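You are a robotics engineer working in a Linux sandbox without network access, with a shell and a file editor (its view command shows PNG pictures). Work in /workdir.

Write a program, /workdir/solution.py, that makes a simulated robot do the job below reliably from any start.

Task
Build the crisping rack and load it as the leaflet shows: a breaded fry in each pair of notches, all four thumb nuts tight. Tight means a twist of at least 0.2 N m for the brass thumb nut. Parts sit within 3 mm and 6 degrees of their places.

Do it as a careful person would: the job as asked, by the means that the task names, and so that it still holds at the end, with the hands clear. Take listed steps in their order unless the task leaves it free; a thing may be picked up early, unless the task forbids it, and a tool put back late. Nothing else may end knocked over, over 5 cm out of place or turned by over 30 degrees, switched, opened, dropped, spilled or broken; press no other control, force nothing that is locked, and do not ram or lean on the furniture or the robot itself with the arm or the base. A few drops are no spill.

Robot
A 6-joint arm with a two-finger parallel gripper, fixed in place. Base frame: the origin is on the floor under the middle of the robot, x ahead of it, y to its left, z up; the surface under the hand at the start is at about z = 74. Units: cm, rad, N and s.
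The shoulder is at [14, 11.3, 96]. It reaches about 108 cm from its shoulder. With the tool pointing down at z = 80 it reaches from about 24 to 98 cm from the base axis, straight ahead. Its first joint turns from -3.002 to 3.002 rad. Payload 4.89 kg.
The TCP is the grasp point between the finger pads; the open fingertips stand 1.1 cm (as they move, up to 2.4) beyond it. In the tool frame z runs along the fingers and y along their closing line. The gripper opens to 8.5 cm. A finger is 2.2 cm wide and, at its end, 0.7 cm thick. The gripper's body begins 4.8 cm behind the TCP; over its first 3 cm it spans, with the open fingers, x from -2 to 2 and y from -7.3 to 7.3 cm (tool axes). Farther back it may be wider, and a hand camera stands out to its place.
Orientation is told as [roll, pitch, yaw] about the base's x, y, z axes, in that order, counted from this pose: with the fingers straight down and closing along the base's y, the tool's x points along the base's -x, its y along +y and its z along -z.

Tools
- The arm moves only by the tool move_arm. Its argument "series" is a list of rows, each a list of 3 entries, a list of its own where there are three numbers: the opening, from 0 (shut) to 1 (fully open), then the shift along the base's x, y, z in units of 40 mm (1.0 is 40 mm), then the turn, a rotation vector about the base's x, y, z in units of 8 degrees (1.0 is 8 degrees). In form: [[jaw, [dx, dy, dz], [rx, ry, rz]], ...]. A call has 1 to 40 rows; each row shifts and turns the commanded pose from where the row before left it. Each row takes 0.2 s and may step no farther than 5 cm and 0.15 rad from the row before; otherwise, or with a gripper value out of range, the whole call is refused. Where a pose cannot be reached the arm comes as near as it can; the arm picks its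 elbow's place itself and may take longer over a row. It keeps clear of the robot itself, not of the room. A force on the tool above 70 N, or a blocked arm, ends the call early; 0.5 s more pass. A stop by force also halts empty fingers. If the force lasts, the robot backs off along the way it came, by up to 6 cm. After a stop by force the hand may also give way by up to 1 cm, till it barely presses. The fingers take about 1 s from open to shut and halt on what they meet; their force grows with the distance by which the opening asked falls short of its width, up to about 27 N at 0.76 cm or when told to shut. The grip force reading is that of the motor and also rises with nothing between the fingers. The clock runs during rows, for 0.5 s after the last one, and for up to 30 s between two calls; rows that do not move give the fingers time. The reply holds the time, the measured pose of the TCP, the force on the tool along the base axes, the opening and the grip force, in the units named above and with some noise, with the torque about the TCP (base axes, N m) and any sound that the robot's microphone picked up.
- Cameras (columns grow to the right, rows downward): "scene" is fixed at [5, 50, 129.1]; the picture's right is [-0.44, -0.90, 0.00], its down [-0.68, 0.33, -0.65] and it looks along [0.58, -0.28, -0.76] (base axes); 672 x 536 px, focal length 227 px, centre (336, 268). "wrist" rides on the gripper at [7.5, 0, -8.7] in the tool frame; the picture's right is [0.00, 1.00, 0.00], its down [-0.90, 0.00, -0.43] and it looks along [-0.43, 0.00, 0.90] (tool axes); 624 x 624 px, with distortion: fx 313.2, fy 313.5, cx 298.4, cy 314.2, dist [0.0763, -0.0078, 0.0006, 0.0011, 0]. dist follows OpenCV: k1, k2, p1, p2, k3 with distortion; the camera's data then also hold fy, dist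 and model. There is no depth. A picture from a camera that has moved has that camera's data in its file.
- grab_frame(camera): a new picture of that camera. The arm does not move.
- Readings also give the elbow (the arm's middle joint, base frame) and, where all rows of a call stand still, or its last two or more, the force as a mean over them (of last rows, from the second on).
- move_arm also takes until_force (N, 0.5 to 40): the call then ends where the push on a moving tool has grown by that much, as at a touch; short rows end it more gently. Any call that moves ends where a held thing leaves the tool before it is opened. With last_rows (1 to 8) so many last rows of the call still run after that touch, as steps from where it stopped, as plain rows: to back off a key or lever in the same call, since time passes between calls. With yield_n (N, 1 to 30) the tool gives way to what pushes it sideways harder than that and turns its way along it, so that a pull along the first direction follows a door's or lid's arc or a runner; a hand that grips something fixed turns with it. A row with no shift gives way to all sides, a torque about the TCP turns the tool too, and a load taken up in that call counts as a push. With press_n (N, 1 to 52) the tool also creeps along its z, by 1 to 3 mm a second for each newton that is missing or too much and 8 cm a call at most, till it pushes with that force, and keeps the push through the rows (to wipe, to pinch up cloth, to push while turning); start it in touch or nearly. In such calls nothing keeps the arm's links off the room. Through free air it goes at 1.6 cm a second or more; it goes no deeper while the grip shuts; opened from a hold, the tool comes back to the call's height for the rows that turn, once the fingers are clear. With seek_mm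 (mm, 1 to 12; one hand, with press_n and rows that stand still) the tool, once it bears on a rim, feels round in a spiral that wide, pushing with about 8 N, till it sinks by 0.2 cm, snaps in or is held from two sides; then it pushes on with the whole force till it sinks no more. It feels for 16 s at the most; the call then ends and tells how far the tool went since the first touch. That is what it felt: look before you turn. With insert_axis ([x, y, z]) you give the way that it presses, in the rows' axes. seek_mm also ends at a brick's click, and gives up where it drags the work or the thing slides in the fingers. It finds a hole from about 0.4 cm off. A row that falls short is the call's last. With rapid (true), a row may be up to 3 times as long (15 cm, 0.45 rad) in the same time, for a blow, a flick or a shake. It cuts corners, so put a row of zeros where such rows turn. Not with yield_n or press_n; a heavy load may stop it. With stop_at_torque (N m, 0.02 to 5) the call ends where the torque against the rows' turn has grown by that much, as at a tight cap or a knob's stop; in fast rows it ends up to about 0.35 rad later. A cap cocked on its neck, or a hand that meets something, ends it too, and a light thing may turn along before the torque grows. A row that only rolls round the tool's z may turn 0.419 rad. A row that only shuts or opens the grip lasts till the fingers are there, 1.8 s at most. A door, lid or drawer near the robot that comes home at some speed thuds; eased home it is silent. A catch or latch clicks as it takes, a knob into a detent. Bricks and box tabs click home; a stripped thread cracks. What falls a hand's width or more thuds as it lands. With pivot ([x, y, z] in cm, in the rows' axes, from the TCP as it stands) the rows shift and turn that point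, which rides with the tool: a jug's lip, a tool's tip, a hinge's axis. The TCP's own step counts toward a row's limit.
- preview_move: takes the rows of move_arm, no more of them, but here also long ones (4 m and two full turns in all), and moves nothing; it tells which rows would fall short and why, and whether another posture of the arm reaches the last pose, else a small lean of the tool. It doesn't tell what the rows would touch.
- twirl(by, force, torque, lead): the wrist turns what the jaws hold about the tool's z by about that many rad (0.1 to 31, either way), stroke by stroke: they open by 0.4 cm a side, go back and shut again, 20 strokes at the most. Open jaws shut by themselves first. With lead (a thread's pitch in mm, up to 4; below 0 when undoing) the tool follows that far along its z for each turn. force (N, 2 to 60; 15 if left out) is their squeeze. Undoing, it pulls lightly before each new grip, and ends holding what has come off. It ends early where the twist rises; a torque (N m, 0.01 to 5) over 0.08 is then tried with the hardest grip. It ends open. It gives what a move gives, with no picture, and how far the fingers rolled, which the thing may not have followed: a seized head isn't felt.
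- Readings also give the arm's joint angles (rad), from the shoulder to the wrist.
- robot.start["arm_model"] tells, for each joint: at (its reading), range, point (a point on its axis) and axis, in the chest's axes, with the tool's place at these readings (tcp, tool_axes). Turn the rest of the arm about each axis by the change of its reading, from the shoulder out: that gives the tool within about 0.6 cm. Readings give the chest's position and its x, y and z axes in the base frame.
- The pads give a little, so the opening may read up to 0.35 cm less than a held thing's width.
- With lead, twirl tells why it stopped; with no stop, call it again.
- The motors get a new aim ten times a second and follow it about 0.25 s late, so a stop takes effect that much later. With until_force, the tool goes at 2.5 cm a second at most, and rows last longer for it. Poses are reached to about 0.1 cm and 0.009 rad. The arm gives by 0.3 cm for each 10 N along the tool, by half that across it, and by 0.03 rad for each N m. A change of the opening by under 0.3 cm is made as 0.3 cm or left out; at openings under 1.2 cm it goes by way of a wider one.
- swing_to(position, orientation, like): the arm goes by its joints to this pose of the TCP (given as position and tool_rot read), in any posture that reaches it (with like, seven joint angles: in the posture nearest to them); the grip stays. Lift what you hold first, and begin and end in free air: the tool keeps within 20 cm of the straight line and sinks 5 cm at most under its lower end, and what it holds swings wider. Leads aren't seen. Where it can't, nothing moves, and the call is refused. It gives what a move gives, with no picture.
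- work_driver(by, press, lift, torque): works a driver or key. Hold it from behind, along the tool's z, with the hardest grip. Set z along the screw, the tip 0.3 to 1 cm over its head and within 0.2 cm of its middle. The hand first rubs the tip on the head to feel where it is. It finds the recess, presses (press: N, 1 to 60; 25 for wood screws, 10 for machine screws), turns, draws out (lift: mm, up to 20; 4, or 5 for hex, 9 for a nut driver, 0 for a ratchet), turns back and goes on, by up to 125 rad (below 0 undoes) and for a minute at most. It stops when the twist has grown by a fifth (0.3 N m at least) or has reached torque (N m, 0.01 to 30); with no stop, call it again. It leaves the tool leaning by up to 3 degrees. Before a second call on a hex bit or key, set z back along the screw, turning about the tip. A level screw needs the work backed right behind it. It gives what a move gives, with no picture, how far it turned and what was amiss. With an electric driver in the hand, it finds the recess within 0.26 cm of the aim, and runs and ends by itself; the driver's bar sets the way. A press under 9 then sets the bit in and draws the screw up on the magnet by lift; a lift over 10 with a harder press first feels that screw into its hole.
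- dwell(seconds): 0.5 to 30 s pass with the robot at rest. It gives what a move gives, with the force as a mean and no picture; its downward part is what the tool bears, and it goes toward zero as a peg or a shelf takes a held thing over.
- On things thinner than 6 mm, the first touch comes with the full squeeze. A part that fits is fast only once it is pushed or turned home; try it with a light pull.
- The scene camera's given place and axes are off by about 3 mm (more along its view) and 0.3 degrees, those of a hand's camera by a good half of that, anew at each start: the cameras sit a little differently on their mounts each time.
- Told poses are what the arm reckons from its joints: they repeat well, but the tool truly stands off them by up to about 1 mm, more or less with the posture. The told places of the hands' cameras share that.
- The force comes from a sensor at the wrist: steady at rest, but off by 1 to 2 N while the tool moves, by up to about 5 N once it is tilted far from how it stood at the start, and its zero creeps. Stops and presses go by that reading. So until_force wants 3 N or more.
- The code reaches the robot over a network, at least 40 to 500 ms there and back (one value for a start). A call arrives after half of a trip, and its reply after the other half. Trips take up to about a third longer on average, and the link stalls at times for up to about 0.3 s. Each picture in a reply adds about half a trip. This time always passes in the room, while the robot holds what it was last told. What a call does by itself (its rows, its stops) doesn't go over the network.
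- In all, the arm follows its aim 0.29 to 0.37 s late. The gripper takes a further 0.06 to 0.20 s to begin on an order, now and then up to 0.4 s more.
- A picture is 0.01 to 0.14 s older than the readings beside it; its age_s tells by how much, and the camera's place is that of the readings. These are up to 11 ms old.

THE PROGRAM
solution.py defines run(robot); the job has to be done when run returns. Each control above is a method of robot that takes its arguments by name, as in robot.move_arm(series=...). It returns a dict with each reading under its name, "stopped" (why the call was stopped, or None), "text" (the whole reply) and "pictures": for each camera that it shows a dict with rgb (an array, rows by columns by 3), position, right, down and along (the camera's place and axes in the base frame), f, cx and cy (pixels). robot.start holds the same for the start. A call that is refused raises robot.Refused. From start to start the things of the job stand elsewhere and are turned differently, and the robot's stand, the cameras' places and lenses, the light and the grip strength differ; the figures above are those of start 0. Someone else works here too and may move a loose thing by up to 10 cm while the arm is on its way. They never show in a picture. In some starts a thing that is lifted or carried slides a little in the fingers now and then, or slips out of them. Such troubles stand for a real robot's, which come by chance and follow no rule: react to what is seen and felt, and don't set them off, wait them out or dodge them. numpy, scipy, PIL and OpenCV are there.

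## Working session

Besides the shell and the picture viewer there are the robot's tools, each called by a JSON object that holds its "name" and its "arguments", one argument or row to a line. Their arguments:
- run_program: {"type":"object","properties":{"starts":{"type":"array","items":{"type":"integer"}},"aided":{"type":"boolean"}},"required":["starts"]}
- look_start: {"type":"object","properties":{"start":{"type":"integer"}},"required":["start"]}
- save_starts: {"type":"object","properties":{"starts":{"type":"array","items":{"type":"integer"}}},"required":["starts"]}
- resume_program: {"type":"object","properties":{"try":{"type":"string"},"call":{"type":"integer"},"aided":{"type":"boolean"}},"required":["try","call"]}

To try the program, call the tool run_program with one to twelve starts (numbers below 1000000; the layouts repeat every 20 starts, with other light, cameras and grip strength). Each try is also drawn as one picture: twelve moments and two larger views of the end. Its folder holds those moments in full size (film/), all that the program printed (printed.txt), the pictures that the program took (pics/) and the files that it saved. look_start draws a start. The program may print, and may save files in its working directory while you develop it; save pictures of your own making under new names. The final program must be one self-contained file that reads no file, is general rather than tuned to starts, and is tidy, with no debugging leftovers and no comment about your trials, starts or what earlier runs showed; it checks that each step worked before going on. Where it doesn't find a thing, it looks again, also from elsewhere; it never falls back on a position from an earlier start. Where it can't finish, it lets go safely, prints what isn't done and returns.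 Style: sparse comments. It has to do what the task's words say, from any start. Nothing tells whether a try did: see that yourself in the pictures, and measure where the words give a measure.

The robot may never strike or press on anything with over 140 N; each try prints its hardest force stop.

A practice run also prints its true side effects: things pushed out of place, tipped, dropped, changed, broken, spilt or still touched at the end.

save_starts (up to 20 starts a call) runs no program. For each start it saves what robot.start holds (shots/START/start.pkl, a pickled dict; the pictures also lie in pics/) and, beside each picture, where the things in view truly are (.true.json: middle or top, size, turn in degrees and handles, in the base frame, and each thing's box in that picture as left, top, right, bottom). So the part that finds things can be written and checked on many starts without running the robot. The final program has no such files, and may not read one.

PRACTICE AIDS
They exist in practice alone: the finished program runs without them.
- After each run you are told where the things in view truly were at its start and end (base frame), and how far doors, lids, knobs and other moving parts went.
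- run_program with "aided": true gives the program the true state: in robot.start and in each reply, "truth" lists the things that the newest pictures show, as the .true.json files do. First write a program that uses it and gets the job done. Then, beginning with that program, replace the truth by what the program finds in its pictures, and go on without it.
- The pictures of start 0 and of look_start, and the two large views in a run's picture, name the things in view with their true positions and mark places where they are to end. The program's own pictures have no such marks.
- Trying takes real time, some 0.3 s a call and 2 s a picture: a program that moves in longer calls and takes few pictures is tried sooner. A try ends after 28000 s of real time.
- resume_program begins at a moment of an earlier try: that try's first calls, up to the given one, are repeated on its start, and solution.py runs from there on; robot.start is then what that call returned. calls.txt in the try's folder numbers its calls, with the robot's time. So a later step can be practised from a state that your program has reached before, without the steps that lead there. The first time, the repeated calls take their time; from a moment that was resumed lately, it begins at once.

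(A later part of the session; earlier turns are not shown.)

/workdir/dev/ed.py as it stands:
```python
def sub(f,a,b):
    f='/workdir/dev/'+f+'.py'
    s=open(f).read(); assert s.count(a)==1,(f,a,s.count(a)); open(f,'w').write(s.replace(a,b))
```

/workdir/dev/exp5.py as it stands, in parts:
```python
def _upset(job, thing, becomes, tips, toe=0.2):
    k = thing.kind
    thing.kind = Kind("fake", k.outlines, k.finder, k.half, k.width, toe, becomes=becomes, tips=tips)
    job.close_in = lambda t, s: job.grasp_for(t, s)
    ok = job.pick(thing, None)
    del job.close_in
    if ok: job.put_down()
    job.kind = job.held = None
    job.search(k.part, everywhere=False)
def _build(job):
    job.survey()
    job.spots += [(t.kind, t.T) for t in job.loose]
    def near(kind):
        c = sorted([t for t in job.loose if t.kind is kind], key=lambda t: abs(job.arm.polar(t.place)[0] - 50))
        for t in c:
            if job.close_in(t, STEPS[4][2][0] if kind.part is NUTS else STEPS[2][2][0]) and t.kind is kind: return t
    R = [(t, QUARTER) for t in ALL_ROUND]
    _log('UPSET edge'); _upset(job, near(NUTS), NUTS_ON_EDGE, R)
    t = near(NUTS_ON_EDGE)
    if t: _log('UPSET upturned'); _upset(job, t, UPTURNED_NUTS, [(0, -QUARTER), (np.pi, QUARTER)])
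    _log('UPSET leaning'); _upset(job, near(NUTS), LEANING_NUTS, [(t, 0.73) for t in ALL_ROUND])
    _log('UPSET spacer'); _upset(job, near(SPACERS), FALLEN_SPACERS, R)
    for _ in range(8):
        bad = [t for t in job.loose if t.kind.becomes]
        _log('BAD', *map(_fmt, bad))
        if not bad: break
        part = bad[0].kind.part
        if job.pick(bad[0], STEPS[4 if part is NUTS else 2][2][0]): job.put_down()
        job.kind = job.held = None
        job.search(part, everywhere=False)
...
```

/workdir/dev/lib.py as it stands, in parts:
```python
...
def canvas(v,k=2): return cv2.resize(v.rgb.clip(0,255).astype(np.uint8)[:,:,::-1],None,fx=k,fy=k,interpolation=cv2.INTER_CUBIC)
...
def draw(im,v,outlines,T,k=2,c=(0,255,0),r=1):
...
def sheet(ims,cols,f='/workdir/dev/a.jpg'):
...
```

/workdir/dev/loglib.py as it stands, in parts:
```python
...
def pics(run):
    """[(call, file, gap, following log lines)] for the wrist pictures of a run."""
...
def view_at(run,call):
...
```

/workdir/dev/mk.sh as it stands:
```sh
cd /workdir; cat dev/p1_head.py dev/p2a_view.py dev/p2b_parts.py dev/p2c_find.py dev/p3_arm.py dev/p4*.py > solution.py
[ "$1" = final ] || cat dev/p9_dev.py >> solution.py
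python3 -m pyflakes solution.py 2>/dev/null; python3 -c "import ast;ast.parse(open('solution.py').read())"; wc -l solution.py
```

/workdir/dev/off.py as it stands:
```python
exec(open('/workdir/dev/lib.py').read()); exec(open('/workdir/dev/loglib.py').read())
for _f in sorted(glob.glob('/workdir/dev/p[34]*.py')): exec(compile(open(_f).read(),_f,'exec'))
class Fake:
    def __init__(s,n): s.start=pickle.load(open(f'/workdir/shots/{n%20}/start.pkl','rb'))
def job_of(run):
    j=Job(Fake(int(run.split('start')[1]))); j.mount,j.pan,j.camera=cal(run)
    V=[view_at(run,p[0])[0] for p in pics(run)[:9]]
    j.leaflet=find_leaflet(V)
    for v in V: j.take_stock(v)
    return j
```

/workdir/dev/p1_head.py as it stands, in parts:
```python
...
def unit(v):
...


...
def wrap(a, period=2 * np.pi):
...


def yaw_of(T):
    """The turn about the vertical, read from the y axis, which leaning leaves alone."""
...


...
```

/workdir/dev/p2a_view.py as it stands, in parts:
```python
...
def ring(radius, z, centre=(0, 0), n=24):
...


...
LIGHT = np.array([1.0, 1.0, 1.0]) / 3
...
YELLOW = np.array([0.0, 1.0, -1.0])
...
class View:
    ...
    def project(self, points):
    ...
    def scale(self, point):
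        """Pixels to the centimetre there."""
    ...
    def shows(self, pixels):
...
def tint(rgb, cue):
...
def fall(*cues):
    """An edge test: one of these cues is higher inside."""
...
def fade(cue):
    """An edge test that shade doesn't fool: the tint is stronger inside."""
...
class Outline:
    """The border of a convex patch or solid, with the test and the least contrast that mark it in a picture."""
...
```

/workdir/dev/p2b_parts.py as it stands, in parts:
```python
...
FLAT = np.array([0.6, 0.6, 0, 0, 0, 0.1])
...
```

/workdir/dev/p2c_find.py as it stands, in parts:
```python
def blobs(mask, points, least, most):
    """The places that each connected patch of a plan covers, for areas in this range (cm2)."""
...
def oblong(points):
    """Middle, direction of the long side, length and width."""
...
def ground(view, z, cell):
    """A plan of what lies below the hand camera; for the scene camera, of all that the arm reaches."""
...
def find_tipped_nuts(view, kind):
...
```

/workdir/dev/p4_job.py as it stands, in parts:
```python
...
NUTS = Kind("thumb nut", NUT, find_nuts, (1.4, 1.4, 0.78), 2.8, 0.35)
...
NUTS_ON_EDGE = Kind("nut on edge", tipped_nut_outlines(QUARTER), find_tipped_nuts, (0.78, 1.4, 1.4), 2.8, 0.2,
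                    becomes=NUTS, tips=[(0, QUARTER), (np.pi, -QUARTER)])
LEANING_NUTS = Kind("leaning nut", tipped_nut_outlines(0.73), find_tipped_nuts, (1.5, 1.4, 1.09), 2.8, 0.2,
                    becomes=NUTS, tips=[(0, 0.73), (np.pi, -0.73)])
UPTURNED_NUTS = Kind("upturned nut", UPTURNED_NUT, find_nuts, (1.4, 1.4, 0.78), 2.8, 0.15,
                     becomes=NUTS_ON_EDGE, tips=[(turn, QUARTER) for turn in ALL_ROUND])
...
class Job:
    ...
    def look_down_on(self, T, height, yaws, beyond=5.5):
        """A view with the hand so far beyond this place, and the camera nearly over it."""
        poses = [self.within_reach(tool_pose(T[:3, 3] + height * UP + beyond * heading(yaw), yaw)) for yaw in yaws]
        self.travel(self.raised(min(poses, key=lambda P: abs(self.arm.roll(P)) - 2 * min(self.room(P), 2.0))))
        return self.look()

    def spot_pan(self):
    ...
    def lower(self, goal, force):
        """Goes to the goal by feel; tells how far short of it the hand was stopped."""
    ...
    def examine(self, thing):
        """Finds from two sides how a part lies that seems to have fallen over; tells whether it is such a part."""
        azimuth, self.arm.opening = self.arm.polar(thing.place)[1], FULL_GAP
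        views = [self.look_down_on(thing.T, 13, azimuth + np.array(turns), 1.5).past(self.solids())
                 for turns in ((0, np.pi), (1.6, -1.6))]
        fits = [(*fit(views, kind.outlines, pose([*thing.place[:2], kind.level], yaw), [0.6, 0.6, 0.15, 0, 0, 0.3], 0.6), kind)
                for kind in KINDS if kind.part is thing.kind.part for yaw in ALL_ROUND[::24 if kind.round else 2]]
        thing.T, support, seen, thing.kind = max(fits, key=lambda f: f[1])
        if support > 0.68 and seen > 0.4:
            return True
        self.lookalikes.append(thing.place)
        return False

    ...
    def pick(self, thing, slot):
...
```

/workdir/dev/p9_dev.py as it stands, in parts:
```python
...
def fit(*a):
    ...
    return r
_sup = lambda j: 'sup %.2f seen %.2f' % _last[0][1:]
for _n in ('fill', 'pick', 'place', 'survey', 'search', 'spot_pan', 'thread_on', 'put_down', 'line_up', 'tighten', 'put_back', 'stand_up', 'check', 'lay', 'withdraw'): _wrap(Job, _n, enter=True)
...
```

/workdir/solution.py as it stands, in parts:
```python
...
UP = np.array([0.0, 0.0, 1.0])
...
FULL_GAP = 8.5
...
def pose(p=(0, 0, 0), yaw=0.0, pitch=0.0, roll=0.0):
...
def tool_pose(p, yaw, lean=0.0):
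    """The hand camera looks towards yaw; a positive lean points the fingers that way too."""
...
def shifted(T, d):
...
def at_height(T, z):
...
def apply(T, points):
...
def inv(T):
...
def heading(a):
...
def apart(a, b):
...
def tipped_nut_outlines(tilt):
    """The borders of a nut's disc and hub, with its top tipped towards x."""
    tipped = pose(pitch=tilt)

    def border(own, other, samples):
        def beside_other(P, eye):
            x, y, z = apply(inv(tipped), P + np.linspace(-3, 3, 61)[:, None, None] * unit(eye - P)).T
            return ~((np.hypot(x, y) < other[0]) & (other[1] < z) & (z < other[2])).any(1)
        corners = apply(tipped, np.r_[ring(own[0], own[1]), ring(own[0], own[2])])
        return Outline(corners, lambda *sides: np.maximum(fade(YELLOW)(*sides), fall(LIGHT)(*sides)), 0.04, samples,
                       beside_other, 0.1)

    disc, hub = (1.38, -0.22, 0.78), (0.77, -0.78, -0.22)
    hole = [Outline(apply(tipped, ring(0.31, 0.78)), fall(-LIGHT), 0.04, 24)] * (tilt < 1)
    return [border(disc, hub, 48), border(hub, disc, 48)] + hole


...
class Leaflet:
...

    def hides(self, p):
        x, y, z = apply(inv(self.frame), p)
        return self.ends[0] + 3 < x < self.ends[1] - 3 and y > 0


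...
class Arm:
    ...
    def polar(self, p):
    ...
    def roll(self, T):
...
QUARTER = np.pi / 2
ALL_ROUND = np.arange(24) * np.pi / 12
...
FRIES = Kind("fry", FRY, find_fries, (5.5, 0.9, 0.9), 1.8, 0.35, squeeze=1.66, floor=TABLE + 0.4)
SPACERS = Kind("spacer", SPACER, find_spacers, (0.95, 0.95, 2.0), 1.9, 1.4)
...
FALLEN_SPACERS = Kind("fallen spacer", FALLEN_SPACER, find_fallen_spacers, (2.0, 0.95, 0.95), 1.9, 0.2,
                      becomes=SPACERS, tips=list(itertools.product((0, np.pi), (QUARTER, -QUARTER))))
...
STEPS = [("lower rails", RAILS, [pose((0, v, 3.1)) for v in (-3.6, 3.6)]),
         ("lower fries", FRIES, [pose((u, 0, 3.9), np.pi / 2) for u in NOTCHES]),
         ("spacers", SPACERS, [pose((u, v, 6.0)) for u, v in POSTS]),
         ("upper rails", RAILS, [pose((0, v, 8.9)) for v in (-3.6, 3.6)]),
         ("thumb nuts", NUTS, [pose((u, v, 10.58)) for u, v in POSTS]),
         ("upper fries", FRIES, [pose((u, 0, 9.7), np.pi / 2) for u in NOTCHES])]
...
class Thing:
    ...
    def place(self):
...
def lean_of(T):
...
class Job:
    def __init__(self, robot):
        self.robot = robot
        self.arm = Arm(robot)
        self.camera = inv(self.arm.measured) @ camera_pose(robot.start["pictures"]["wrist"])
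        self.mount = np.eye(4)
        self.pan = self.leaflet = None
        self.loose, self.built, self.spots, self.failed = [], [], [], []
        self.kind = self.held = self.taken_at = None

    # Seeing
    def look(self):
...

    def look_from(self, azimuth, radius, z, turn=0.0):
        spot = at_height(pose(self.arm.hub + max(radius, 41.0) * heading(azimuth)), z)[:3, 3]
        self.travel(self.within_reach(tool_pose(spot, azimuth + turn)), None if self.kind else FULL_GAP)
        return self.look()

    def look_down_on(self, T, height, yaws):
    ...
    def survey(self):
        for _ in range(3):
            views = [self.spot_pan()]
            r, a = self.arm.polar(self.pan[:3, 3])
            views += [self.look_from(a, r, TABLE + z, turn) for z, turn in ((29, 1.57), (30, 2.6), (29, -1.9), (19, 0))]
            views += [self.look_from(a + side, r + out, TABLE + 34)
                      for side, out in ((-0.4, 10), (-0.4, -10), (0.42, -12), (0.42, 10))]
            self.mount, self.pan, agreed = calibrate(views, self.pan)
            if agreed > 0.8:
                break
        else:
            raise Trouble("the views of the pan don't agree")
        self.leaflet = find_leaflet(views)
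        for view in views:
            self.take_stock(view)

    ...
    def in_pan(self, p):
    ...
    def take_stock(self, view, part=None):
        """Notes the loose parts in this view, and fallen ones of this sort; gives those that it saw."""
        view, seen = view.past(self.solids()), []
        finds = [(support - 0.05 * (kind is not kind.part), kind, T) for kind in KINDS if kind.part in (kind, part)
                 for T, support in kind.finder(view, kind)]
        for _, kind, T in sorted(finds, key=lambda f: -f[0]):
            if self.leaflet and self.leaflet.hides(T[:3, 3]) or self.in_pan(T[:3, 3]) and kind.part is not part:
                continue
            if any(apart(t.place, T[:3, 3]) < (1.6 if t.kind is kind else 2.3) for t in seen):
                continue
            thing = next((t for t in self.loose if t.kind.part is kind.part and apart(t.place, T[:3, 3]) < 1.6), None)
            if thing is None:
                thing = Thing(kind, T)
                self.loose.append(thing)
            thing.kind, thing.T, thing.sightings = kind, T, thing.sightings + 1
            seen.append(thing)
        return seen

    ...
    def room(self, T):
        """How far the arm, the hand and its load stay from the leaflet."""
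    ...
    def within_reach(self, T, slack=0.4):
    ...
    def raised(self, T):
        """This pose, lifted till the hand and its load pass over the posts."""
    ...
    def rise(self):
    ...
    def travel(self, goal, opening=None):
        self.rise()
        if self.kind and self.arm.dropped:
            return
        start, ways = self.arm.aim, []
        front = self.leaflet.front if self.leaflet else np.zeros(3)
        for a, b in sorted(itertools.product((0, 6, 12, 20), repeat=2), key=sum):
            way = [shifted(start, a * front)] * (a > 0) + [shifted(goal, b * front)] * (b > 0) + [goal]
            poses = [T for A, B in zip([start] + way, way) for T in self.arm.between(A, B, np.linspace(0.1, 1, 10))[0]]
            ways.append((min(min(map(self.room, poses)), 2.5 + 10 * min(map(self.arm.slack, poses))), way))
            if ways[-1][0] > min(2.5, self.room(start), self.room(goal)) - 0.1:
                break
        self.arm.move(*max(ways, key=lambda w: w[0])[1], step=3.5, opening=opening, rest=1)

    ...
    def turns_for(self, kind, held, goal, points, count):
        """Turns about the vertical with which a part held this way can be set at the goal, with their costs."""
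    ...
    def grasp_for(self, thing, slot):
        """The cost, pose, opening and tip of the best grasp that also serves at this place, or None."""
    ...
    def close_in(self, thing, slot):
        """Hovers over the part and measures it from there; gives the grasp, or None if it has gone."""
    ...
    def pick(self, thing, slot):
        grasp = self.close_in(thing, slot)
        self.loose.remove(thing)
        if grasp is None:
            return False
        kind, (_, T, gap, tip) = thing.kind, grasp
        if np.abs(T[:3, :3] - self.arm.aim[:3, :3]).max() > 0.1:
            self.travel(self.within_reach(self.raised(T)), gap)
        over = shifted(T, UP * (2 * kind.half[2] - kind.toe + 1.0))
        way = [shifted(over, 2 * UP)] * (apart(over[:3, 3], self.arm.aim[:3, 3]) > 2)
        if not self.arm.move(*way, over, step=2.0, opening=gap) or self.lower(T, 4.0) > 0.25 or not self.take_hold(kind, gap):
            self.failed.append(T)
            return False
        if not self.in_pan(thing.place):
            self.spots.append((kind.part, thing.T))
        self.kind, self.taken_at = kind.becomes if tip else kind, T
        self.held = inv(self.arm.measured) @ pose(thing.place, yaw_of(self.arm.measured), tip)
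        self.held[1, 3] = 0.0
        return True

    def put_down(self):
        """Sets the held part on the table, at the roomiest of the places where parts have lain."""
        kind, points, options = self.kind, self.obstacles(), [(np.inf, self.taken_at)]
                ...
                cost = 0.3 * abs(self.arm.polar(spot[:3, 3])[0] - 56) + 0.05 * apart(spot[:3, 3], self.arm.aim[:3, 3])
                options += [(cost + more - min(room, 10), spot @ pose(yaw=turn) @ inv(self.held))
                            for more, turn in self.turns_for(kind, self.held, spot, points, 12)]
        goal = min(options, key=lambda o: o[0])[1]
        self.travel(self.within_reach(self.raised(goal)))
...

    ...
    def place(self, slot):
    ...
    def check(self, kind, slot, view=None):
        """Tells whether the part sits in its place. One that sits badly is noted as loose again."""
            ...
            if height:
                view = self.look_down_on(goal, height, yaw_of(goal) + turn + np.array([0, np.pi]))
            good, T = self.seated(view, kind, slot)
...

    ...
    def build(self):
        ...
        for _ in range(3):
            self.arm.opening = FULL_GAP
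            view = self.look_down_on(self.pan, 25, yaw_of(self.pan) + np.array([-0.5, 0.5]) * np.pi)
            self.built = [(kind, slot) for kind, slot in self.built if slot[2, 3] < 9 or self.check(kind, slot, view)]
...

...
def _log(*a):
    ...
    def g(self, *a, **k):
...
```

```bash
cd /workdir; python3 - <<'E'
exec(open('/workdir/dev/ed.py').read())
sub('p2c_find','''    def hides(self, p):
        x, y, z = apply(inv(self.frame), p)
        return self.ends[0] + 3 < x < self.ends[1] - 3 and y > 0''','''    def hides(self, eye, p):
        a, b = apply(inv(self.frame @ pose(roll=-self.lean)), [eye, p])
        return a[1] < 0 < b[1] and self.ends[0] < np.interp(0, (a[1], b[1]), (a[0], b[0])) < self.ends[1]''')
sub('p4_job','''            if self.leaflet and self.leaflet.hides(T[:3, 3]) or self.in_pan(T[:3, 3]) and kind.part is not part:
                continue
            if kind.becomes and any(apart(p, T[:3, 3]) < 2.5 for p in self.lookalikes):
                continue
            if any(apart(t.place, T[:3, 3]) < (1.6 if t.kind is kind else 2.3) for t in seen):
                continue
            thing = next((t for t in self.loose if t.kind.part is kind.part and apart(t.place, T[:3, 3]) < 1.6), None)''',
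'''            p = T[:3, 3]
            if self.leaflet and self.leaflet.hides(view.eye, p) or self.in_pan(p) and kind.part is not part:
                continue
            if kind.becomes and (apart(p, self.last_try) > 25 or any(apart(p, q) < 2.5 for q in self.lookalikes)):
                continue
            if any(apart(t.place, p) < (1.6 if t.kind is kind else 2.3) for t in seen):
                continue
            thing = next((t for t in self.loose if t.kind.part is kind.part and apart(t.place, p) < 1.6), None)''')
sub('p4_job','''        self.kind = self.held = self.taken_at = None''','''        self.kind = self.held = self.taken_at = None
        self.last_try = self.arm.aim[:3, 3]''')
sub('p4_job','''        grasp = self.close_in(thing, slot)
        self.loose.remove(thing)''','''        self.last_try = thing.place
        grasp = self.close_in(thing, slot)
        self.loose.remove(thing)''')
sub('p4_job','''                self.rise()
                if self.check(part, slot, None if part is FRIES else self.look()):
                    return slot
                continue
            if self.kind and not self.arm.dropped and self.arm.gap > part.width - 0.5:
                self.put_down()
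            self.kind = self.held = None
''','''                self.rise()
                if self.check(part, slot, None if part is FRIES else self.look()):
                    return slot
            elif self.kind and not self.arm.dropped and self.arm.gap > part.width - 0.5:
                self.put_down()
            self.kind = self.held = None
            self.last_try = self.arm.aim[:3, 3]
''')
sub('p4_job','''    def look_from(self, azimuth, radius, z, turn=0.0):
        spot = at_height(pose(self.arm.hub + max(radius, 41.0) * heading(azimuth)), z)[:3, 3]
        self.travel(self.within_reach(tool_pose(spot, azimuth + turn)), None if self.kind else FULL_GAP)
        return self.look()
''','''    def look_out(self, *poses):
        """A view from one of these poses, drawn back as far as the reach and the leaflet need."""
        T = min(map(self.within_reach, poses), key=lambda P: abs(self.arm.roll(P)) - 2 * min(self.room(P), 2.0))
        while self.room(T) < 1.0:
            T = shifted(T, self.leaflet.front + UP)
        self.travel(self.raised(T), None if self.kind else FULL_GAP)
        return self.look()

    def look_from(self, azimuth, radius, z, turn=0.0):
        spot = at_height(pose(self.arm.hub + max(radius, 41.0) * heading(azimuth)), z)[:3, 3]
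        return self.look_out(tool_pose(spot, azimuth + turn))
''')
sub('p4_job','''        poses = [self.within_reach(tool_pose(T[:3, 3] + height * UP + beyond * heading(yaw), yaw)) for yaw in yaws]
        self.travel(self.raised(min(poses, key=lambda P: abs(self.arm.roll(P)) - 2 * min(self.room(P), 2.0))))
        return self.look()
''','''        return self.look_out(*[tool_pose(T[:3, 3] + height * UP + beyond * heading(yaw), yaw) for yaw in yaws])
''')
sub('p4_job','''        azimuth, self.arm.opening = self.arm.polar(thing.place)[1], FULL_GAP
''','''        azimuth = self.arm.polar(thing.place)[1]
''')
sub('p4_job','''        T = min(map(self.within_reach, poses), key=lambda P: abs(self.arm.roll(P)) - 2 * min(self.room(P), 2.0))
        while self.room(T) < 1.0:
            T = shifted(T, self.leaflet.front + UP)
        self.travel(self.raised(T), None if self.kind else FULL_GAP)
''','''        self.rise()
        if not self.kind:
            self.arm.opening = FULL_GAP
        T = min(map(self.within_reach, poses), key=lambda P: abs(self.arm.roll(P)) - 2 * min(self.room(P), 2.0))
        while self.room(T) < 1.0:
            T = shifted(T, self.leaflet.front + UP)
        self.travel(self.raised(T))
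''')
sub('p4_job','''            self.arm.opening = FULL_GAP
            view = self.look_down_on''','''            view = self.look_down_on''')
s=open('dev/exp5.py').read()
s=s.replace("    job.kind = job.held = None\n    job.search","    job.kind = job.held = None; job.last_try = job.arm.aim[:3, 3]\n    job.search").replace("        job.kind = job.held = None\n        job.search","        job.kind = job.held = None; job.last_try = job.arm.aim[:3, 3]\n        job.search")
s=s.replace("            if job.close_in(t,","            job.last_try = t.place\n            if job.close_in(t,")
open('dev/exp5.py','w').write(s)
E
python3 - <<'E'
exec(open('/workdir/dev/off.py').read())
j=job_of('018_start111'); L=j.leaflet
print(L.ends, np.abs(apply(inv(L.frame@pose(roll=-L.lean)),L.points[:960])[:,1]).max(), len(j.loose))
for t in j.loose:
    if t.kind is SPACERS: g=j.grasp_for(t,STEPS[2][2][0]); print(t.place,g and (round(g[0],1),round(lean_of(g[1]),2),g[2]))
j=job_of('018_start108'); j.built=[(k,s) for _,k,ss in STEPS[:5] for s in ss]; j.loose=[t for t in j.loose if t.kind is FRIES]
for t in j.loose:
    t0=time.time(); g=j.grasp_for(t,STEPS[5][2][3]); print(t.place,g and (round(g[0],1),round(lean_of(g[1]),2),g[2]),round(time.time()-t0,2))
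E
sh dev/mk.sh; cat dev/exp5.py >> solution.py
```

```text
(np.float64(-19.640374071957307), np.float64(22.75962592804269)) 2.1316282072803006e-14 20
[53.552 55.835 76.   ] (np.float64(-5.5), np.float64(0.0), 3.4)
[52.121 42.133 76.   ] (np.float64(-5.9), np.float64(0.0), 3.4)
[59.806 42.139 76.   ] (np.float64(-5.9), np.float64(0.0), 3.4)
[32.554 61.61  76.   ] (np.float64(-5.9), np.float64(0.0), 3.4)
[93.023  9.168 75.3  ] (np.float64(-5.4), np.float64(0.0), 3.3) 0.01
[97.323  6.281 75.3  ] (np.float64(-4.6), np.float64(0.15), 3.3) 0.01
[105.711   0.166  75.3  ] (np.float64(-0.3), np.float64(-0.75), 3.3) 0.01
[101.417   3.049  75.3  ] (np.float64(-3.0), np.float64(0.45), 3.3) 0.01
[85.125 -1.567 75.3  ] (np.float64(-5.3), np.float64(0.0), 3.3) 0.01
[93.632 -7.702 75.3  ] (np.float64(-5.3), np.float64(0.0), 3.3) 0.01
[89.391 -4.613 75.3  ] (np.float64(-5.4), np.float64(0.0), 3.3) 0.01
[ 97.928 -10.763  75.3  ] (np.float64(-4.6), np.float64(0.15), 3.3) 0.01
1427 solution.py
```

{"name": "run_program", "arguments": {
  "starts": [101,103]
}}

```text
start 101: the program ran to its end; ended at 231 s after 93 calls; force stops 0; side effects: none; picture: runs/020_start101/film.png
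truly, at the start (base frame, cm): drip pan middle [66.2, 23.1, 79.6], turned -48.0 degrees; notched rail middle [31.4, 33.1, 74.9], turned -49.0 degrees; rack spacer middle [60.9, 57.9, 76.0], turned 13.0 degrees; notched rail middle [35.8, 37.9, 74.9], turned -43.0 degrees; rack spacer middle [48.9, 60.3, 76.0], turned 57.0 degrees; notched rail middle [39.4, 43.7, 74.9], turned -42.0 degrees; rack spacer middle [54.1, 47.0, 76.0], turned -26.0 degrees; notched rail middle [46.7, 47.1, 74.9], turned -46.0 degrees; rack spacer middle [68.4, 45.5, 76.0], turned 164.0 degrees; breaded fry middle [79.7, 2.7, 75.3], turned -43.0 degrees; breaded fry middle [83.4, -0.9, 75.3], turned -47.0 degrees; breaded fry middle [87.1, -4.6, 75.3], turned -44.0 degrees; breaded fry middle [90.8, -8.2, 75.3], turned -48.0 degrees; breaded fry middle [89.1, 12.3, 75.3], turned -46.0 degrees; breaded fry middle [92.8, 8.6, 75.3], turned -42.0 degrees; breaded fry middle [96.5, 5.0, 75.3], turned -47.0 degrees
truly, at the end (base frame, cm): drip pan middle [66.2, 23.1, 79.6], turned -48.0 degrees; notched rail middle [31.4, 33.1, 74.9], turned -49.0 degrees; rack spacer middle [60.9, 57.9, 76.0], turned 13.0 degrees; notched rail middle [35.8, 37.9, 74.9], turned -43.0 degrees; rack spacer middle [48.9, 60.3, 76.0], turned 57.0 degrees; notched rail middle [39.4, 43.7, 74.9], turned -42.0 degrees; rack spacer middle [54.0, 46.8, 76.0], turned -7.0 degrees; notched rail middle [46.7, 47.1, 74.9], turned -46.0 degrees; rack spacer middle [68.4, 45.5, 76.0], turned 164.0 degrees; breaded fry middle [79.7, 2.7, 75.3], turned -43.0 degrees; breaded fry middle [83.4, -0.9, 75.3], turned -47.0 degrees; breaded fry middle [87.1, -4.6, 75.3], turned -44.0 degrees; breaded fry middle [90.8, -8.2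, 75.3], turned -48.0 degrees; breaded fry middle [89.1, 12.3, 75.3], turned -46.0 degrees; breaded fry middle [92.8, 8.6, 75.3], turned -42.0 degrees; breaded fry middle [96.5, 5.0, 75.3], turned -47.0 degrees
Not done: 2 of the lower rails, 4 of the lower fries, 4 of the spacers, 2 of the upper rails, 4 of the thumb nuts, 4 of the upper fries

start 103: the program ran to its end; ended at 331 s after 131 calls; force stops 0; side effects: none; picture: runs/020_start103/film.png
truly, at the start (base frame, cm): drip pan middle [71.0, 26.3, 79.6], turned -44.0 degrees; notched rail middle [42.4, 30.0, 74.9], turned -43.0 degrees; rack spacer middle [61.2, 49.7, 76.0], turned 111.0 degrees; notched rail middle [29.6, 35.3, 74.9], turned 142.0 degrees; rack spacer middle [36.2, 44.0, 76.0], turned 129.0 degrees; notched rail middle [76.7, 43.8, 74.9], turned -47.0 degrees; rack spacer middle [68.9, 45.3, 76.0], turned -118.0 degrees; notched rail middle [47.4, 44.0, 74.9], turned -53.0 degrees; rack spacer middle [57.5, 53.1, 76.0], turned -42.0 degrees; breaded fry middle [80.3, -2.9, 75.3], turned -30.0 degrees; breaded fry middle [84.8, -5.7, 75.3], turned -34.0 degrees; breaded fry middle [89.2, -8.4, 75.3], turned -31.0 degrees; breaded fry middle [93.6, -11.2, 75.3], turned -35.0 degrees; breaded fry middle [87.4, 8.4, 75.3], turned -33.0 degrees; breaded fry middle [91.8, 5.7, 75.3], turned -29.0 degrees; breaded fry middle [96.3, 2.9, 75.3], turned -34.0 degrees
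truly, at the end (base frame, cm): drip pan middle [71.0, 26.3, 79.6], turned -44.0 degrees; notched rail middle [42.4, 30.0, 74.9], turned -43.0 degrees; rack spacer middle [61.2, 49.7, 76.0], turned 111.0 degrees; notched rail middle [29.6, 35.3, 74.9], turned 142.0 degrees; rack spacer middle [36.4, 44.3, 76.0], turned 127.0 degrees; notched rail middle [76.7, 43.8, 74.9], turned -47.0 degrees; rack spacer middle [68.9, 45.3, 76.0], turned -118.0 degrees; notched rail middle [47.4, 44.0, 74.9], turned -53.0 degrees; rack spacer middle [57.5, 53.1, 76.0], turned -42.0 degrees; breaded fry middle [80.3, -2.9, 75.3], turned -30.0 degrees; breaded fry middle [84.8, -5.7, 75.3], turned -34.0 degrees; breaded fry middle [89.2, -8.4, 75.3], turned -31.0 degrees; breaded fry middle [93.6, -11.2, 75.3], turned -35.0 degrees; breaded fry middle [87.4, 8.4, 75.3], turned -33.0 degrees; breaded fry middle [91.8, 5.7, 75.3], turned -29.0 degrees; brass thumb nut middle [58.0, 17.9, 74.8], turned -172.0 degrees
Not done: 2 of the lower rails, 4 of the lower fries, 4 of the spacers, 2 of the upper rails, 4 of the thumb nuts, 4 of the upper fries
```

```bash
cd /workdir; cat > dev/rec.sh <<'E'
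for r in "$@"; do echo == $r; awk '/^UPSET edge/{f=1} f' runs/$r/log.txt | grep -E "UPSET|BAD|^ stock|< pick.*False|= lower.*3.50|left the|reach|examine|Error" | sed -E 's/; the commanded.*//; s/the force on the tool changed.*/force/; s/ t [0-9.]+ / /; s/0.000 0.000 //g; s/ffffffffrrrr//' | cut -c1-130; done
E
sh dev/rec.sh 020_start101 020_start103
```

```text
== 020_start101
UPSET edge
 = lower <54.26 15.40 76.46|-0.000 -0.623 0.003> 3.50 -> 0.38 
 stock 4 of ssssttt nut on edge<55.80 15.82 75.40|3.128>
= examine nut on edge<55.92 15.86 74.99|-3.139> -> True 
UPSET upturned
 #43 move_arm 8  [55.77, 15.98, 89.36] [0.002, 0.0, 0.005] F [-0.7, 0.2, 0.3] gap 0.0 12.5 heard: thud | stopped in row 8: the hel
 stock 5 of sssstttt
UPSET leaning
 = lower <57.78 4.39 76.47|0.001 -0.287 0.001> 3.50 -> 0.32 
 stock 4 of sssstttt
UPSET spacer
 = lower <53.52 46.74 76.39|0.000 -0.620 0.528> 3.50 -> 0.28 
 stock 6 of ssstttt fallen spacer<54.03 47.06 74.95|0.524>
BAD fallen spacer<54.03 47.06 74.95|0.524>
 = examine fallen spacer<54.06 47.09 74.79|0.541> -> True 
 = lower <53.02 45.34 76.20|0.000 0.953 -2.097> 3.50 -> 0.28 
 stock 6 of sssstttt
BAD
== 020_start103
UPSET edge
 = lower <49.90 16.12 76.41|-0.000 -0.620 0.003> 3.50 -> 0.28 
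 stock 4 of ssssttt nut on edge<51.40 15.78 75.40|-3.120>
= examine nut on edge<51.48 15.78 75.19|-3.137> -> True 
UPSET upturned
 = lower <51.37 15.78 76.34|0.005> 3.50 -> 0.10 
 stock 3 of ssssttt
 stock 4 of ssssttt
UPSET leaning
 = lower <56.64 17.88 76.54|0.000 -0.290 -0.000> 3.50 -> 0.34 
 stock 6 of sssstt leaning nut<58.10 17.99 75.09|3.003> nut on edge<51.36 15.76 75.40|3.129>
UPSET spacer
 = lower <35.93 43.49 76.47|0.000 -0.618 1.045> 3.50 -> 0.00 
 stock 3 of ssstt fallen spacer<36.32 44.20 74.95|1.042>
BAD nut on edge<51.36 15.76 75.40|3.129> leaning nut<58.10 17.99 75.09|3.003> fallen spacer<36.32 44.20 74.95|1.042>
 = examine nut on edge<51.39 15.76 75.19|3.132> -> True 
 = lower <50.45 14.16 76.06|0.000 0.948 -2.100> 3.50 -> 0.00 
 stock 4 of sssttt leaning nut<58.00 17.85 75.09|2.595>
BAD leaning nut<58.00 17.85 75.09|2.595> fallen spacer<36.32 44.20 74.95|1.042>
 = examine leaning nut<58.10 17.99 74.93|2.975> -> True 
 = lower <57.28 17.53 76.68|-0.003 0.444 -2.617> 3.50 -> 0.00 
 stock 6 of ssstttt
BAD fallen spacer<36.32 44.20 74.95|1.042>
 = examine fallen spacer<36.34 44.19 74.84|1.047> -> True 
 = lower <35.36 42.49 76.12|-0.000 0.950 -2.093> 3.50 -> 0.32 
 stock 4 of sssstttt
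BAD
```

```bash
cd /workdir; awk '/^UPSET upturned/{f=1} f' runs/020_start103/log.txt | grep picture | head -3 | tr '\n' ' '; awk '/^UPSET upturned/{f=1} f' runs/020_start101/log.txt | grep -E "picture|UPSET|> pick" | head -9 | cut -c1-50| tr '\n' ' '; cat > dev/t28.py <<'E'
exec(open('/workdir/dev/off.py').read())
ims=[]
for a in sys.argv[1:]:
    run,call,p=a.split(':'); call=int(call); p=tuple(map(float,p.split(',')))
    v=view_at(run,call)[0]
    points, rgb, shown = ground(v, 75.4, 0.15)
    brass = cv2.morphologyEx((shown & (tint(rgb, YELLOW) > 0.15)).astype(np.uint8), cv2.MORPH_CLOSE, np.ones((7, 7)))
    near=[(round(len(q)*.0225,1)) for q in blobs(brass, points, 0.2, 30) if apart(oblong(q)[0],p)<2.5]
    res=[]
    for k in (NUTS,UPTURNED_NUTS,NUTS_ON_EDGE,LEANING_NUTS):
        yaws=[0] if k.round else np.arange(12)*np.pi/6
        r=sorted((fit([v],k.outlines,pose([*p,k.level],y),[.6,.6,0,0,0,.3*(len(yaws)>1)],0.5) for y in yaws),key=lambda f:-f[1])
        res.append((r[0][1],k,r[0][0],r[0][2]))
    b=max(res,key=lambda r:r[0])
    print(run,call,'%.0fpx'%v.scale([*p,75]),near,' '.join('%.2f'%(r[0]) for r in res),b[2][:2,3],round(yaw_of(b[2]),2),'seen %.2f'%b[3])
    im=canvas(v,6); draw(im,v,b[1].outlines,b[2],6,r=1); c=(v.project(b[2][:3,3])+.5)*6
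    im=cv2.getRectSubPix(im,(320,320),tuple(map(float,c))); cv2.putText(im,str(call),(5,18),0,0.6,(0,255,0),1); ims.append(im)
sheet(ims,min(6,len(ims)))
E
```

```text
 #50 picture wrist  #52 picture wrist #54 picture wrist UPSET upturned > pick fake<55.92 15.86 74.99|0.000 0.000 -3.139>   #46 picture wrist UPSET leaning #48 picture wrist > pick fake<59.01 4.44 74.78|0.000 0.000 0.000> No  #61 picture wrist UPSET spacer #63 picture wrist 
```

```bash
cd /workdir; python3 dev/t28.py 020_start103:50:51.37,15.78 020_start103:52:51.37,15.78 020_start101:46:55.8,16 020_start101:61:58.8,4.4; python3 - <<'E'
exec(open('/workdir/dev/off.py').read())
v=view_at('020_start103',50)[0]; print([(T[:2,3],s) for T,s in find_tipped_nuts(v,NUTS_ON_EDGE)])
E
```

```text
020_start103 50 11px [3.5] 0.28 0.26 0.54 0.43 [51.404 15.743] -3.13 seen 1.00
020_start103 52 9px [4.0] 0.33 0.26 0.57 0.42 [51.233 15.458] 0.38 seen 1.00
020_start101 46 11px [0.5] 0.05 0.04 0.16 0.10 [56.037 15.784] -2.86 seen 1.00
020_start101 61 11px [3.6] 1.00 0.79 0.58 0.58 [59.649  4.387] -0.0 seen 1.00
[]
```

View /workdir/dev/a.jpg

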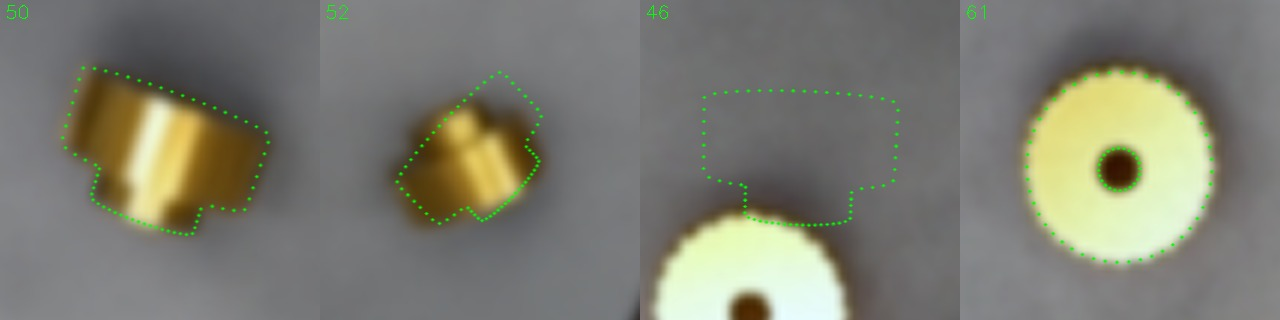

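```bash
cd /workdir; cat > dev/t29.py <<'E'
exec(open('/workdir/dev/off.py').read())
def calls(run,a,b): return [c for c,*_ in pics(run) if a<=c<=b]
C=[('019_start0',c,(46.6,14.5),3.12,'e') for c in calls('019_start0',33,69)]+[('019_start109',c,(46.75,17.55),3.12,'e') for c in (34,36)]+[('018_start109',c,(31.43,20.4),-1.2,'e') for c in (235,237,247,259)]
C+=[('020_start103',c,(51.4,15.77),3.13,'e') for c in calls('020_start103',33,86)]+[('020_start101',c,(55.85,15.84),3.13,'e') for c in calls('020_start101',33,39)]
C+=[('019_start0',c,(44.35,8.68),-3.05,'l') for c in calls('019_start0',50,84)]+[('020_start103',c,(58.08,17.97),2.99,'l') for c in calls('020_start103',64,102)]
D=[]
for run,c,p,yaw,k in C:
    v=view_at(run,c)[0]; T=pose([*p,75.4 if k=='e' else 75.09],yaw)
    if v.scale(T[:3,3])>8.5 and v.shows(v.project(apply(T,ring(1.6,0)))).all() and fit([v],(NUTS_ON_EDGE if k=='e' else LEANING_NUTS).outlines,T,FLAT,.5)[1]>0.35: D.append((v,T,k))
print(len(D),sum(d[2]=='l' for d in D))
def model(tilt,dr,dz,rough,test,con):
    tipped = pose(pitch=tilt)
    def border(own, other, samples):
        def beside_other(P, eye):
            x, y, z = apply(inv(tipped), P + np.linspace(-3, 3, 61)[:, None, None] * unit(eye - P)).T
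            return ~((np.hypot(x, y) < other[0]) & (other[1] < z) & (z < other[2])).any(1)
        corners = apply(tipped, np.r_[ring(own[0], own[1]), ring(own[0], own[2])])
        return Outline(corners, test, con, samples, beside_other, rough)
    disc, hub = (1.38-dr, -0.22+dz, 0.78-dz), (0.77-dr, -0.78+dz, -0.22+dz)
    return [border(disc, hub, 48), border(hub, disc, 48)] + [Outline(apply(tipped, ring(0.31, 0.78)), fall(-LIGHT), 0.04, 24)] * (tilt < 1)
both=lambda *s: np.maximum(fade(YELLOW)(*s), fall(LIGHT)(*s))
for name,test,con in (('both',both,.04),('fade',fade(YELLOW),.03),('fall',fall(YELLOW,LIGHT),.04)):
  for dr,dz,rough in ((0,0,.1),(.06,.05,.1),(.06,.05,.13),(.1,.08,.13)):
    M={'e':model(np.pi/2,dr,dz,rough,test,con),'l':model(.73,dr,dz,rough,test,con)}; R=[]
    for v,T,k in D:
        S=[.6,.6,0,0,0,.3]; good=fit([v],M[k],T,S,.5)
        bad=max(f[1] for kk in 'el' for y in np.arange(8)*np.pi/4 for f in [fit([v],M[kk],pose([*T[:2,3],75.4 if kk=='e' else 75.09],y),S,.5)] if kk!=k or abs(wrap(yaw_of(f[0])-yaw_of(T)))>.6)
        R.append((good[1],good[1]-bad,apart(good[0][:3,3],T[:3,3]),abs(wrap(yaw_of(good[0])-yaw_of(T)))))
    R=np.array(R); print(name,dr,dz,rough,'sup',np.percentile(R[:,0],[0,20,50]),'margin',np.percentile(R[:,1],[0,20,50]),'err',R[:,2:].mean(0))
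E
python3 dev/t29.py
```

```text
30 10
both 0 0 0.1 sup [0.469 0.68  0.885] margin [-0.02   0.07   0.248] err [0.061 0.052]
both 0.06 0.05 0.1 sup [0.721 0.828 0.957] margin [0.183 0.237 0.322] err [0.051 0.024]
both 0.06 0.05 0.13 sup [0.765 0.914 0.986] margin [0.172 0.243 0.282] err [0.05  0.023]
both 0.1 0.08 0.13 sup [0.725 0.841 0.942] margin [-0.023  0.201  0.277] err [0.07  0.046]
fade 0 0 0.1 sup [0.516 0.649 0.876] margin [-0.04   0.081  0.261] err [0.059 0.052]
fade 0.06 0.05 0.1 sup [0.727 0.818 0.888] margin [0.183 0.253 0.301] err [0.047 0.025]
fade 0.06 0.05 0.13 sup [0.803 0.892 0.945] margin [0.141 0.247 0.282] err [0.047 0.024]
fade 0.1 0.08 0.13 sup [0.696 0.78  0.843] margin [-0.047  0.178  0.238] err [0.064 0.04 ]
fall 0 0 0.1 sup [0.469 0.678 0.916] margin [-0.132  0.139  0.262] err [0.056 0.039]
fall 0.06 0.05 0.1 sup [0.597 0.707 0.846] margin [0.02  0.144 0.242] err [0.069 0.037]
fall 0.06 0.05 0.13 sup [0.672 0.8   0.952] margin [0.058 0.222 0.319] err [0.067 0.037]
fall 0.1 0.08 0.13 sup [0.597 0.671 0.847] margin [-0.134  0.116  0.221] err [0.103 0.058]
```

```bash
cd /workdir; python3 - <<'E'
exec(open('/workdir/dev/ed.py').read())
sub('p2b_parts','disc, hub = (1.38, -0.22, 0.78), (0.77, -0.78, -0.22)','disc, hub = (1.32, -0.17, 0.73), (0.71, -0.73, -0.17)')
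sub('p2b_parts','beside_other, 0.1)','beside_other, 0.12)')
sub('p4_job','''        fits = [(*fit(views, kind.outlines, pose([*thing.place[:2], kind.level], yaw), [0.6, 0.6, 0.15, 0, 0, 0.3], 0.6), kind)
''','''        foot = thing.place - UP * thing.kind.half[2]
        fits = [(*fit(views, kind.outlines, pose(foot + UP * kind.half[2], yaw), FLAT * [1, 1, 0, 0, 0, 3], 0.6), kind)
''')
sub('p4_job','''            thing.kind, thing.T, thing.sightings = kind, T, thing.sightings + 1''',
'''            thing.kind, thing.T, thing.sightings = kind, shifted(T, 0.2 * UP * self.in_pan(p)), thing.sightings + 1''')
sub('p4_job','''        self.held = inv(self.arm.measured) @ pose(thing.place, yaw_of(self.arm.measured), tip)''',
'''        backwards = self.kind.becomes and not tip and T[:3, 1] @ thing.T[:3, 1] < 0
        self.held = inv(self.arm.measured) @ pose(thing.place, yaw_of(self.arm.measured) + np.pi * bool(backwards), tip)''')
sub('p4_job','''                options += [(cost + more - min(room, 10), spot @ pose(yaw=turn) @ inv(self.held))
                            for more, turn in self.turns_for(kind, self.held, spot, points, 12)[:1]]
''','''                for more, turn in self.turns_for(kind, self.held, spot, points, 12):
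                    grasp = kind.becomes and self.grasp_for(Thing(kind, spot @ pose(yaw=turn)), None)
                    if not kind.becomes or grasp and grasp[3]:
                        options.append((cost + more - min(room, 10), spot @ pose(yaw=turn) @ inv(self.held)))
                        break
''')
sub('p4_job','''        """Sets the held part on the table, at the roomiest of the places where parts have lain."""''',
'''        """Sets the held part on the table, at a roomy place where a part has lain; a fallen one, so that it can be tipped."""''')
s=open('dev/exp5.py').read()
s=s.replace("""    t = near(NUTS_ON_EDGE)
    if t: _log('UPSET upturned'); _upset(job, t, UPTURNED_NUTS, [(0, -QUARTER), (np.pi, QUARTER)])
    _log('UPSET leaning'); _upset(job, near(NUTS), LEANING_NUTS, [(t, 0.73) for t in ALL_ROUND])
    _log('UPSET spacer'); _upset(job, near(SPACERS), FALLEN_SPACERS, R)
""","""    for _ in range(3):
        t = near(NUTS_ON_EDGE)
        if t: _log('UPSET upturned'); _upset(job, t, UPTURNED_NUTS, [(0, -QUARTER), (np.pi, QUARTER)])
    _log('UPSET leaning'); _upset(job, near(NUTS), LEANING_NUTS, [(t, 0.73) for t in ALL_ROUND])
""")
open('dev/exp5.py','w').write(s)
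E
sh dev/mk.sh; cat dev/exp5.py >> solution.py
```

```text
1432 solution.py
```

{"name": "run_program", "arguments": {
  "starts": [102,106]
}}

```text
start 102: the program ran to its end; ended at 277 s after 103 calls; force stops 0; side effects: none; picture: runs/021_start102/film.png
truly, at the start (base frame, cm): drip pan middle [54.5, 24.5, 79.6], turned -43.0 degrees; notched rail middle [25.1, 34.1, 74.9], turned -49.0 degrees; rack spacer middle [58.5, 47.0, 76.0], turned 143.0 degrees; notched rail middle [28.0, 41.1, 74.9], turned -44.0 degrees; rack spacer middle [32.8, 67.6, 76.0], turned 106.0 degrees; notched rail middle [30.3, 46.1, 74.9], turned -43.0 degrees; rack spacer middle [46.9, 50.6, 76.0], turned 105.0 degrees; notched rail middle [35.2, 49.1, 74.9], turned -46.0 degrees; rack spacer middle [44.3, 7.7, 76.0], turned -143.0 degrees; breaded fry middle [69.3, 5.9, 75.3], turned -54.0 degrees; breaded fry middle [72.2, 1.6, 75.3], turned -58.0 degrees; breaded fry middle [75.1, -2.8, 75.3], turned -55.0 degrees; breaded fry middle [78.1, -7.1, 75.3], turned -59.0 degrees; breaded fry middle [80.5, 13.4, 75.3], turned -57.0 degrees; breaded fry middle [83.4, 9.0, 75.3], turned -53.0 degrees; breaded fry middle [86.3, 4.7, 75.3], turned -58.0 degrees
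truly, at the end (base frame, cm): drip pan middle [54.5, 24.5, 79.6], turned -43.0 degrees; notched rail middle [25.1, 34.1, 74.9], turned -49.0 degrees; rack spacer middle [58.5, 47.0, 76.0], turned 143.0 degrees; notched rail middle [28.0, 41.1, 74.9], turned -44.0 degrees; rack spacer middle [32.8, 67.6, 76.0], turned 106.0 degrees; notched rail middle [30.3, 46.1, 74.9], turned -43.0 degrees; rack spacer middle [46.9, 50.6, 76.0], turned 105.0 degrees; notched rail middle [35.2, 49.1, 74.9], turned -46.0 degrees; rack spacer middle [44.3, 7.7, 76.0], turned -143.0 degrees; breaded fry middle [69.3, 5.9, 75.3], turned -54.0 degrees; breaded fry middle [72.2, 1.6, 75.3], turned -58.0 degrees; breaded fry middle [75.1, -2.8, 75.3], turned -55.0 degrees; breaded fry middle [78.1, -7.1, 75.3], turned -59.0 degrees; breaded fry middle [80.5, 13.4, 75.3], turned -57.0 degrees; breaded fry middle [83.4, 9.0, 75.3], turned -53.0 degrees; breaded fry middle [86.3, 4.7, 75.3], turned -58.0 degrees
Not done: 2 of the lower rails, 4 of the lower fries, 4 of the spacers, 2 of the upper rails, 4 of the thumb nuts, 4 of the upper fries

start 106: the program ran to its end; ended at 276 s after 114 calls; force stops 0; side effects: none; picture: runs/021_start106/film.png
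truly, at the start (base frame, cm): drip pan middle [68.8, 38.0, 79.6], turned -47.0 degrees; notched rail middle [32.0, 41.8, 74.9], turned -46.0 degrees; rack spacer middle [48.1, 62.9, 76.0], turned 64.0 degrees; notched rail middle [33.8, 46.7, 74.9], turned -47.0 degrees; rack spacer middle [45.5, 68.3, 76.0], turned 52.0 degrees; notched rail middle [38.0, 53.5, 74.9], turned -42.0 degrees; rack spacer middle [46.0, 54.3, 76.0], turned -92.0 degrees; notched rail middle [33.5, 32.6, 74.9], turned -42.0 degrees; rack spacer middle [55.3, 58.7, 76.0], turned -70.0 degrees; breaded fry middle [75.0, 10.6, 75.3], turned -48.0 degrees; breaded fry middle [78.3, 6.6, 75.3], turned -52.0 degrees; breaded fry middle [81.7, 2.6, 75.3], turned -49.0 degrees; breaded fry middle [85.0, -1.4, 75.3], turned -53.0 degrees; breaded fry middle [85.2, 19.2, 75.3], turned -51.0 degrees; breaded fry middle [88.6, 15.2, 75.3], turned -47.0 degrees; breaded fry middle [91.9, 11.3, 75.3], turned -52.0 degrees
truly, at the end (base frame, cm): drip pan middle [68.8, 38.0, 79.6], turned -47.0 degrees; notched rail middle [32.0, 41.8, 74.9], turned -46.0 degrees; rack spacer middle [48.1, 62.9, 76.0], turned 64.0 degrees; notched rail middle [33.8, 46.7, 74.9], turned -47.0 degrees; rack spacer middle [45.5, 68.3, 76.0], turned 52.0 degrees; notched rail middle [38.0, 53.5, 74.9], turned -42.0 degrees; rack spacer middle [46.0, 54.3, 76.0], turned -92.0 degrees; notched rail middle [33.5, 32.6, 74.9], turned -42.0 degrees; rack spacer middle [55.3, 58.7, 76.0], turned -70.0 degrees; breaded fry middle [75.0, 10.6, 75.3], turned -48.0 degrees; breaded fry middle [78.3, 6.6, 75.3], turned -52.0 degrees; breaded fry middle [81.7, 2.6, 75.3], turned -49.0 degrees; breaded fry middle [85.0,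 -1.4, 75.3], turned -53.0 degrees; breaded fry middle [85.2, 19.2, 75.3], turned -51.0 degrees; breaded fry middle [88.6, 15.2, 75.3], turned -47.0 degrees; breaded fry middle [91.9, 11.3, 75.3], turned -52.0 degrees
Not done: 2 of the lower rails, 4 of the lower fries, 4 of the spacers, 2 of the upper rails, 4 of the thumb nuts, 4 of the upper fries
```

```bash
cd /workdir; sh dev/rec.sh 021_start102 021_start106
```

```text
== 021_start102
UPSET edge
 = lower <47.99 10.66 76.45|0.000 -0.618 -1.045> 3.50 -> 0.27 
 stock 4 of ssssttt nut on edge<49.12 9.18 75.40|2.093>
= examine nut on edge<49.09 9.19 75.40|2.097> -> True 
UPSET upturned
 = lower <48.41 10.37 76.20|0.000 0.949 2.097> 3.50 -> 0.39 
 stock 4 of ssssttt upturned nut<49.38 9.12 74.78|0.000>
UPSET leaning
 = lower <36.17 48.26 76.49|-0.001 -0.288 2.339> 3.50 -> 1.95 
 = lower <37.27 21.24 76.49|-0.001 -0.288 0.523> 3.50 -> 0.17 
 stock 4 of ssssttt upturned nut<49.40 9.11 74.78|0.000>
BAD upturned nut<49.40 9.11 74.78|0.000>
 = examine upturned nut<49.37 9.09 74.78|-0.035> -> True 
 = lower <48.60 10.54 76.42|0.000 -0.618 -1.083> 3.50 -> 0.33 
 stock 4 of ssssttt nut on edge<49.79 9.21 75.40|-1.100>
BAD nut on edge<49.79 9.21 75.40|-1.100>
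 = examine nut on edge<49.80 9.23 75.40|-1.089> -> True 
 = lower <49.11 10.55 76.25|0.000 0.951 2.053> 3.50 -> 0.32 
 stock 4 of sssstttt
BAD
== 021_start106
UPSET edge
 = lower <56.11 21.27 76.58|0.000 -0.616 -0.001> 3.50 -> 0.32 
 stock 4 of ssssttt nut on edge<57.74 21.65 75.40|3.126>
= examine nut on edge<57.73 21.65 75.40|3.141> -> True 
UPSET upturned
 = lower <56.76 21.10 76.49|0.000 -0.624 0.518> 3.50 -> 0.42 
 stock 4 of ssssttt upturned nut<57.81 21.76 74.78|0.000>
UPSET leaning
 = lower <54.77 30.97 76.54|-0.003 -0.288 0.522> 3.50 -> 0.31 
 stock 6 of sssstt leaning nut<55.74 31.67 75.09|-2.727> upturned nut<57.82 21.73 74.78|0.000>
BAD upturned nut<57.82 21.73 74.78|0.000> leaning nut<55.74 31.67 75.09|-2.727>
 = examine upturned nut<57.83 21.73 74.78|-0.090> -> True 
 = lower <56.29 20.82 76.53|0.000 -0.620 0.525> 3.50 -> 0.36 
 stock 5 of sssstt leaning nut<55.71 31.68 75.09|-2.632> nut on edge<57.61 22.09 75.40|0.515>
BAD leaning nut<55.71 31.68 75.09|-2.632> nut on edge<57.61 22.09 75.40|0.515>
 = examine leaning nut<55.72 31.68 75.09|-2.691> -> True 
 = lower <55.52 31.38 76.52|-0.000 0.442 -2.168> 3.50 -> 0.35 
 stock 7 of ssssttt nut on edge<57.51 22.11 75.40|0.472>
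BAD nut on edge<57.51 22.11 75.40|0.472>
 = examine nut on edge<57.55 22.08 75.40|0.535> -> True 
 = lower <56.33 21.36 76.27|-0.000 0.946 -2.610> 3.50 -> 0.34 
 stock 4 of sssstttt
BAD
```

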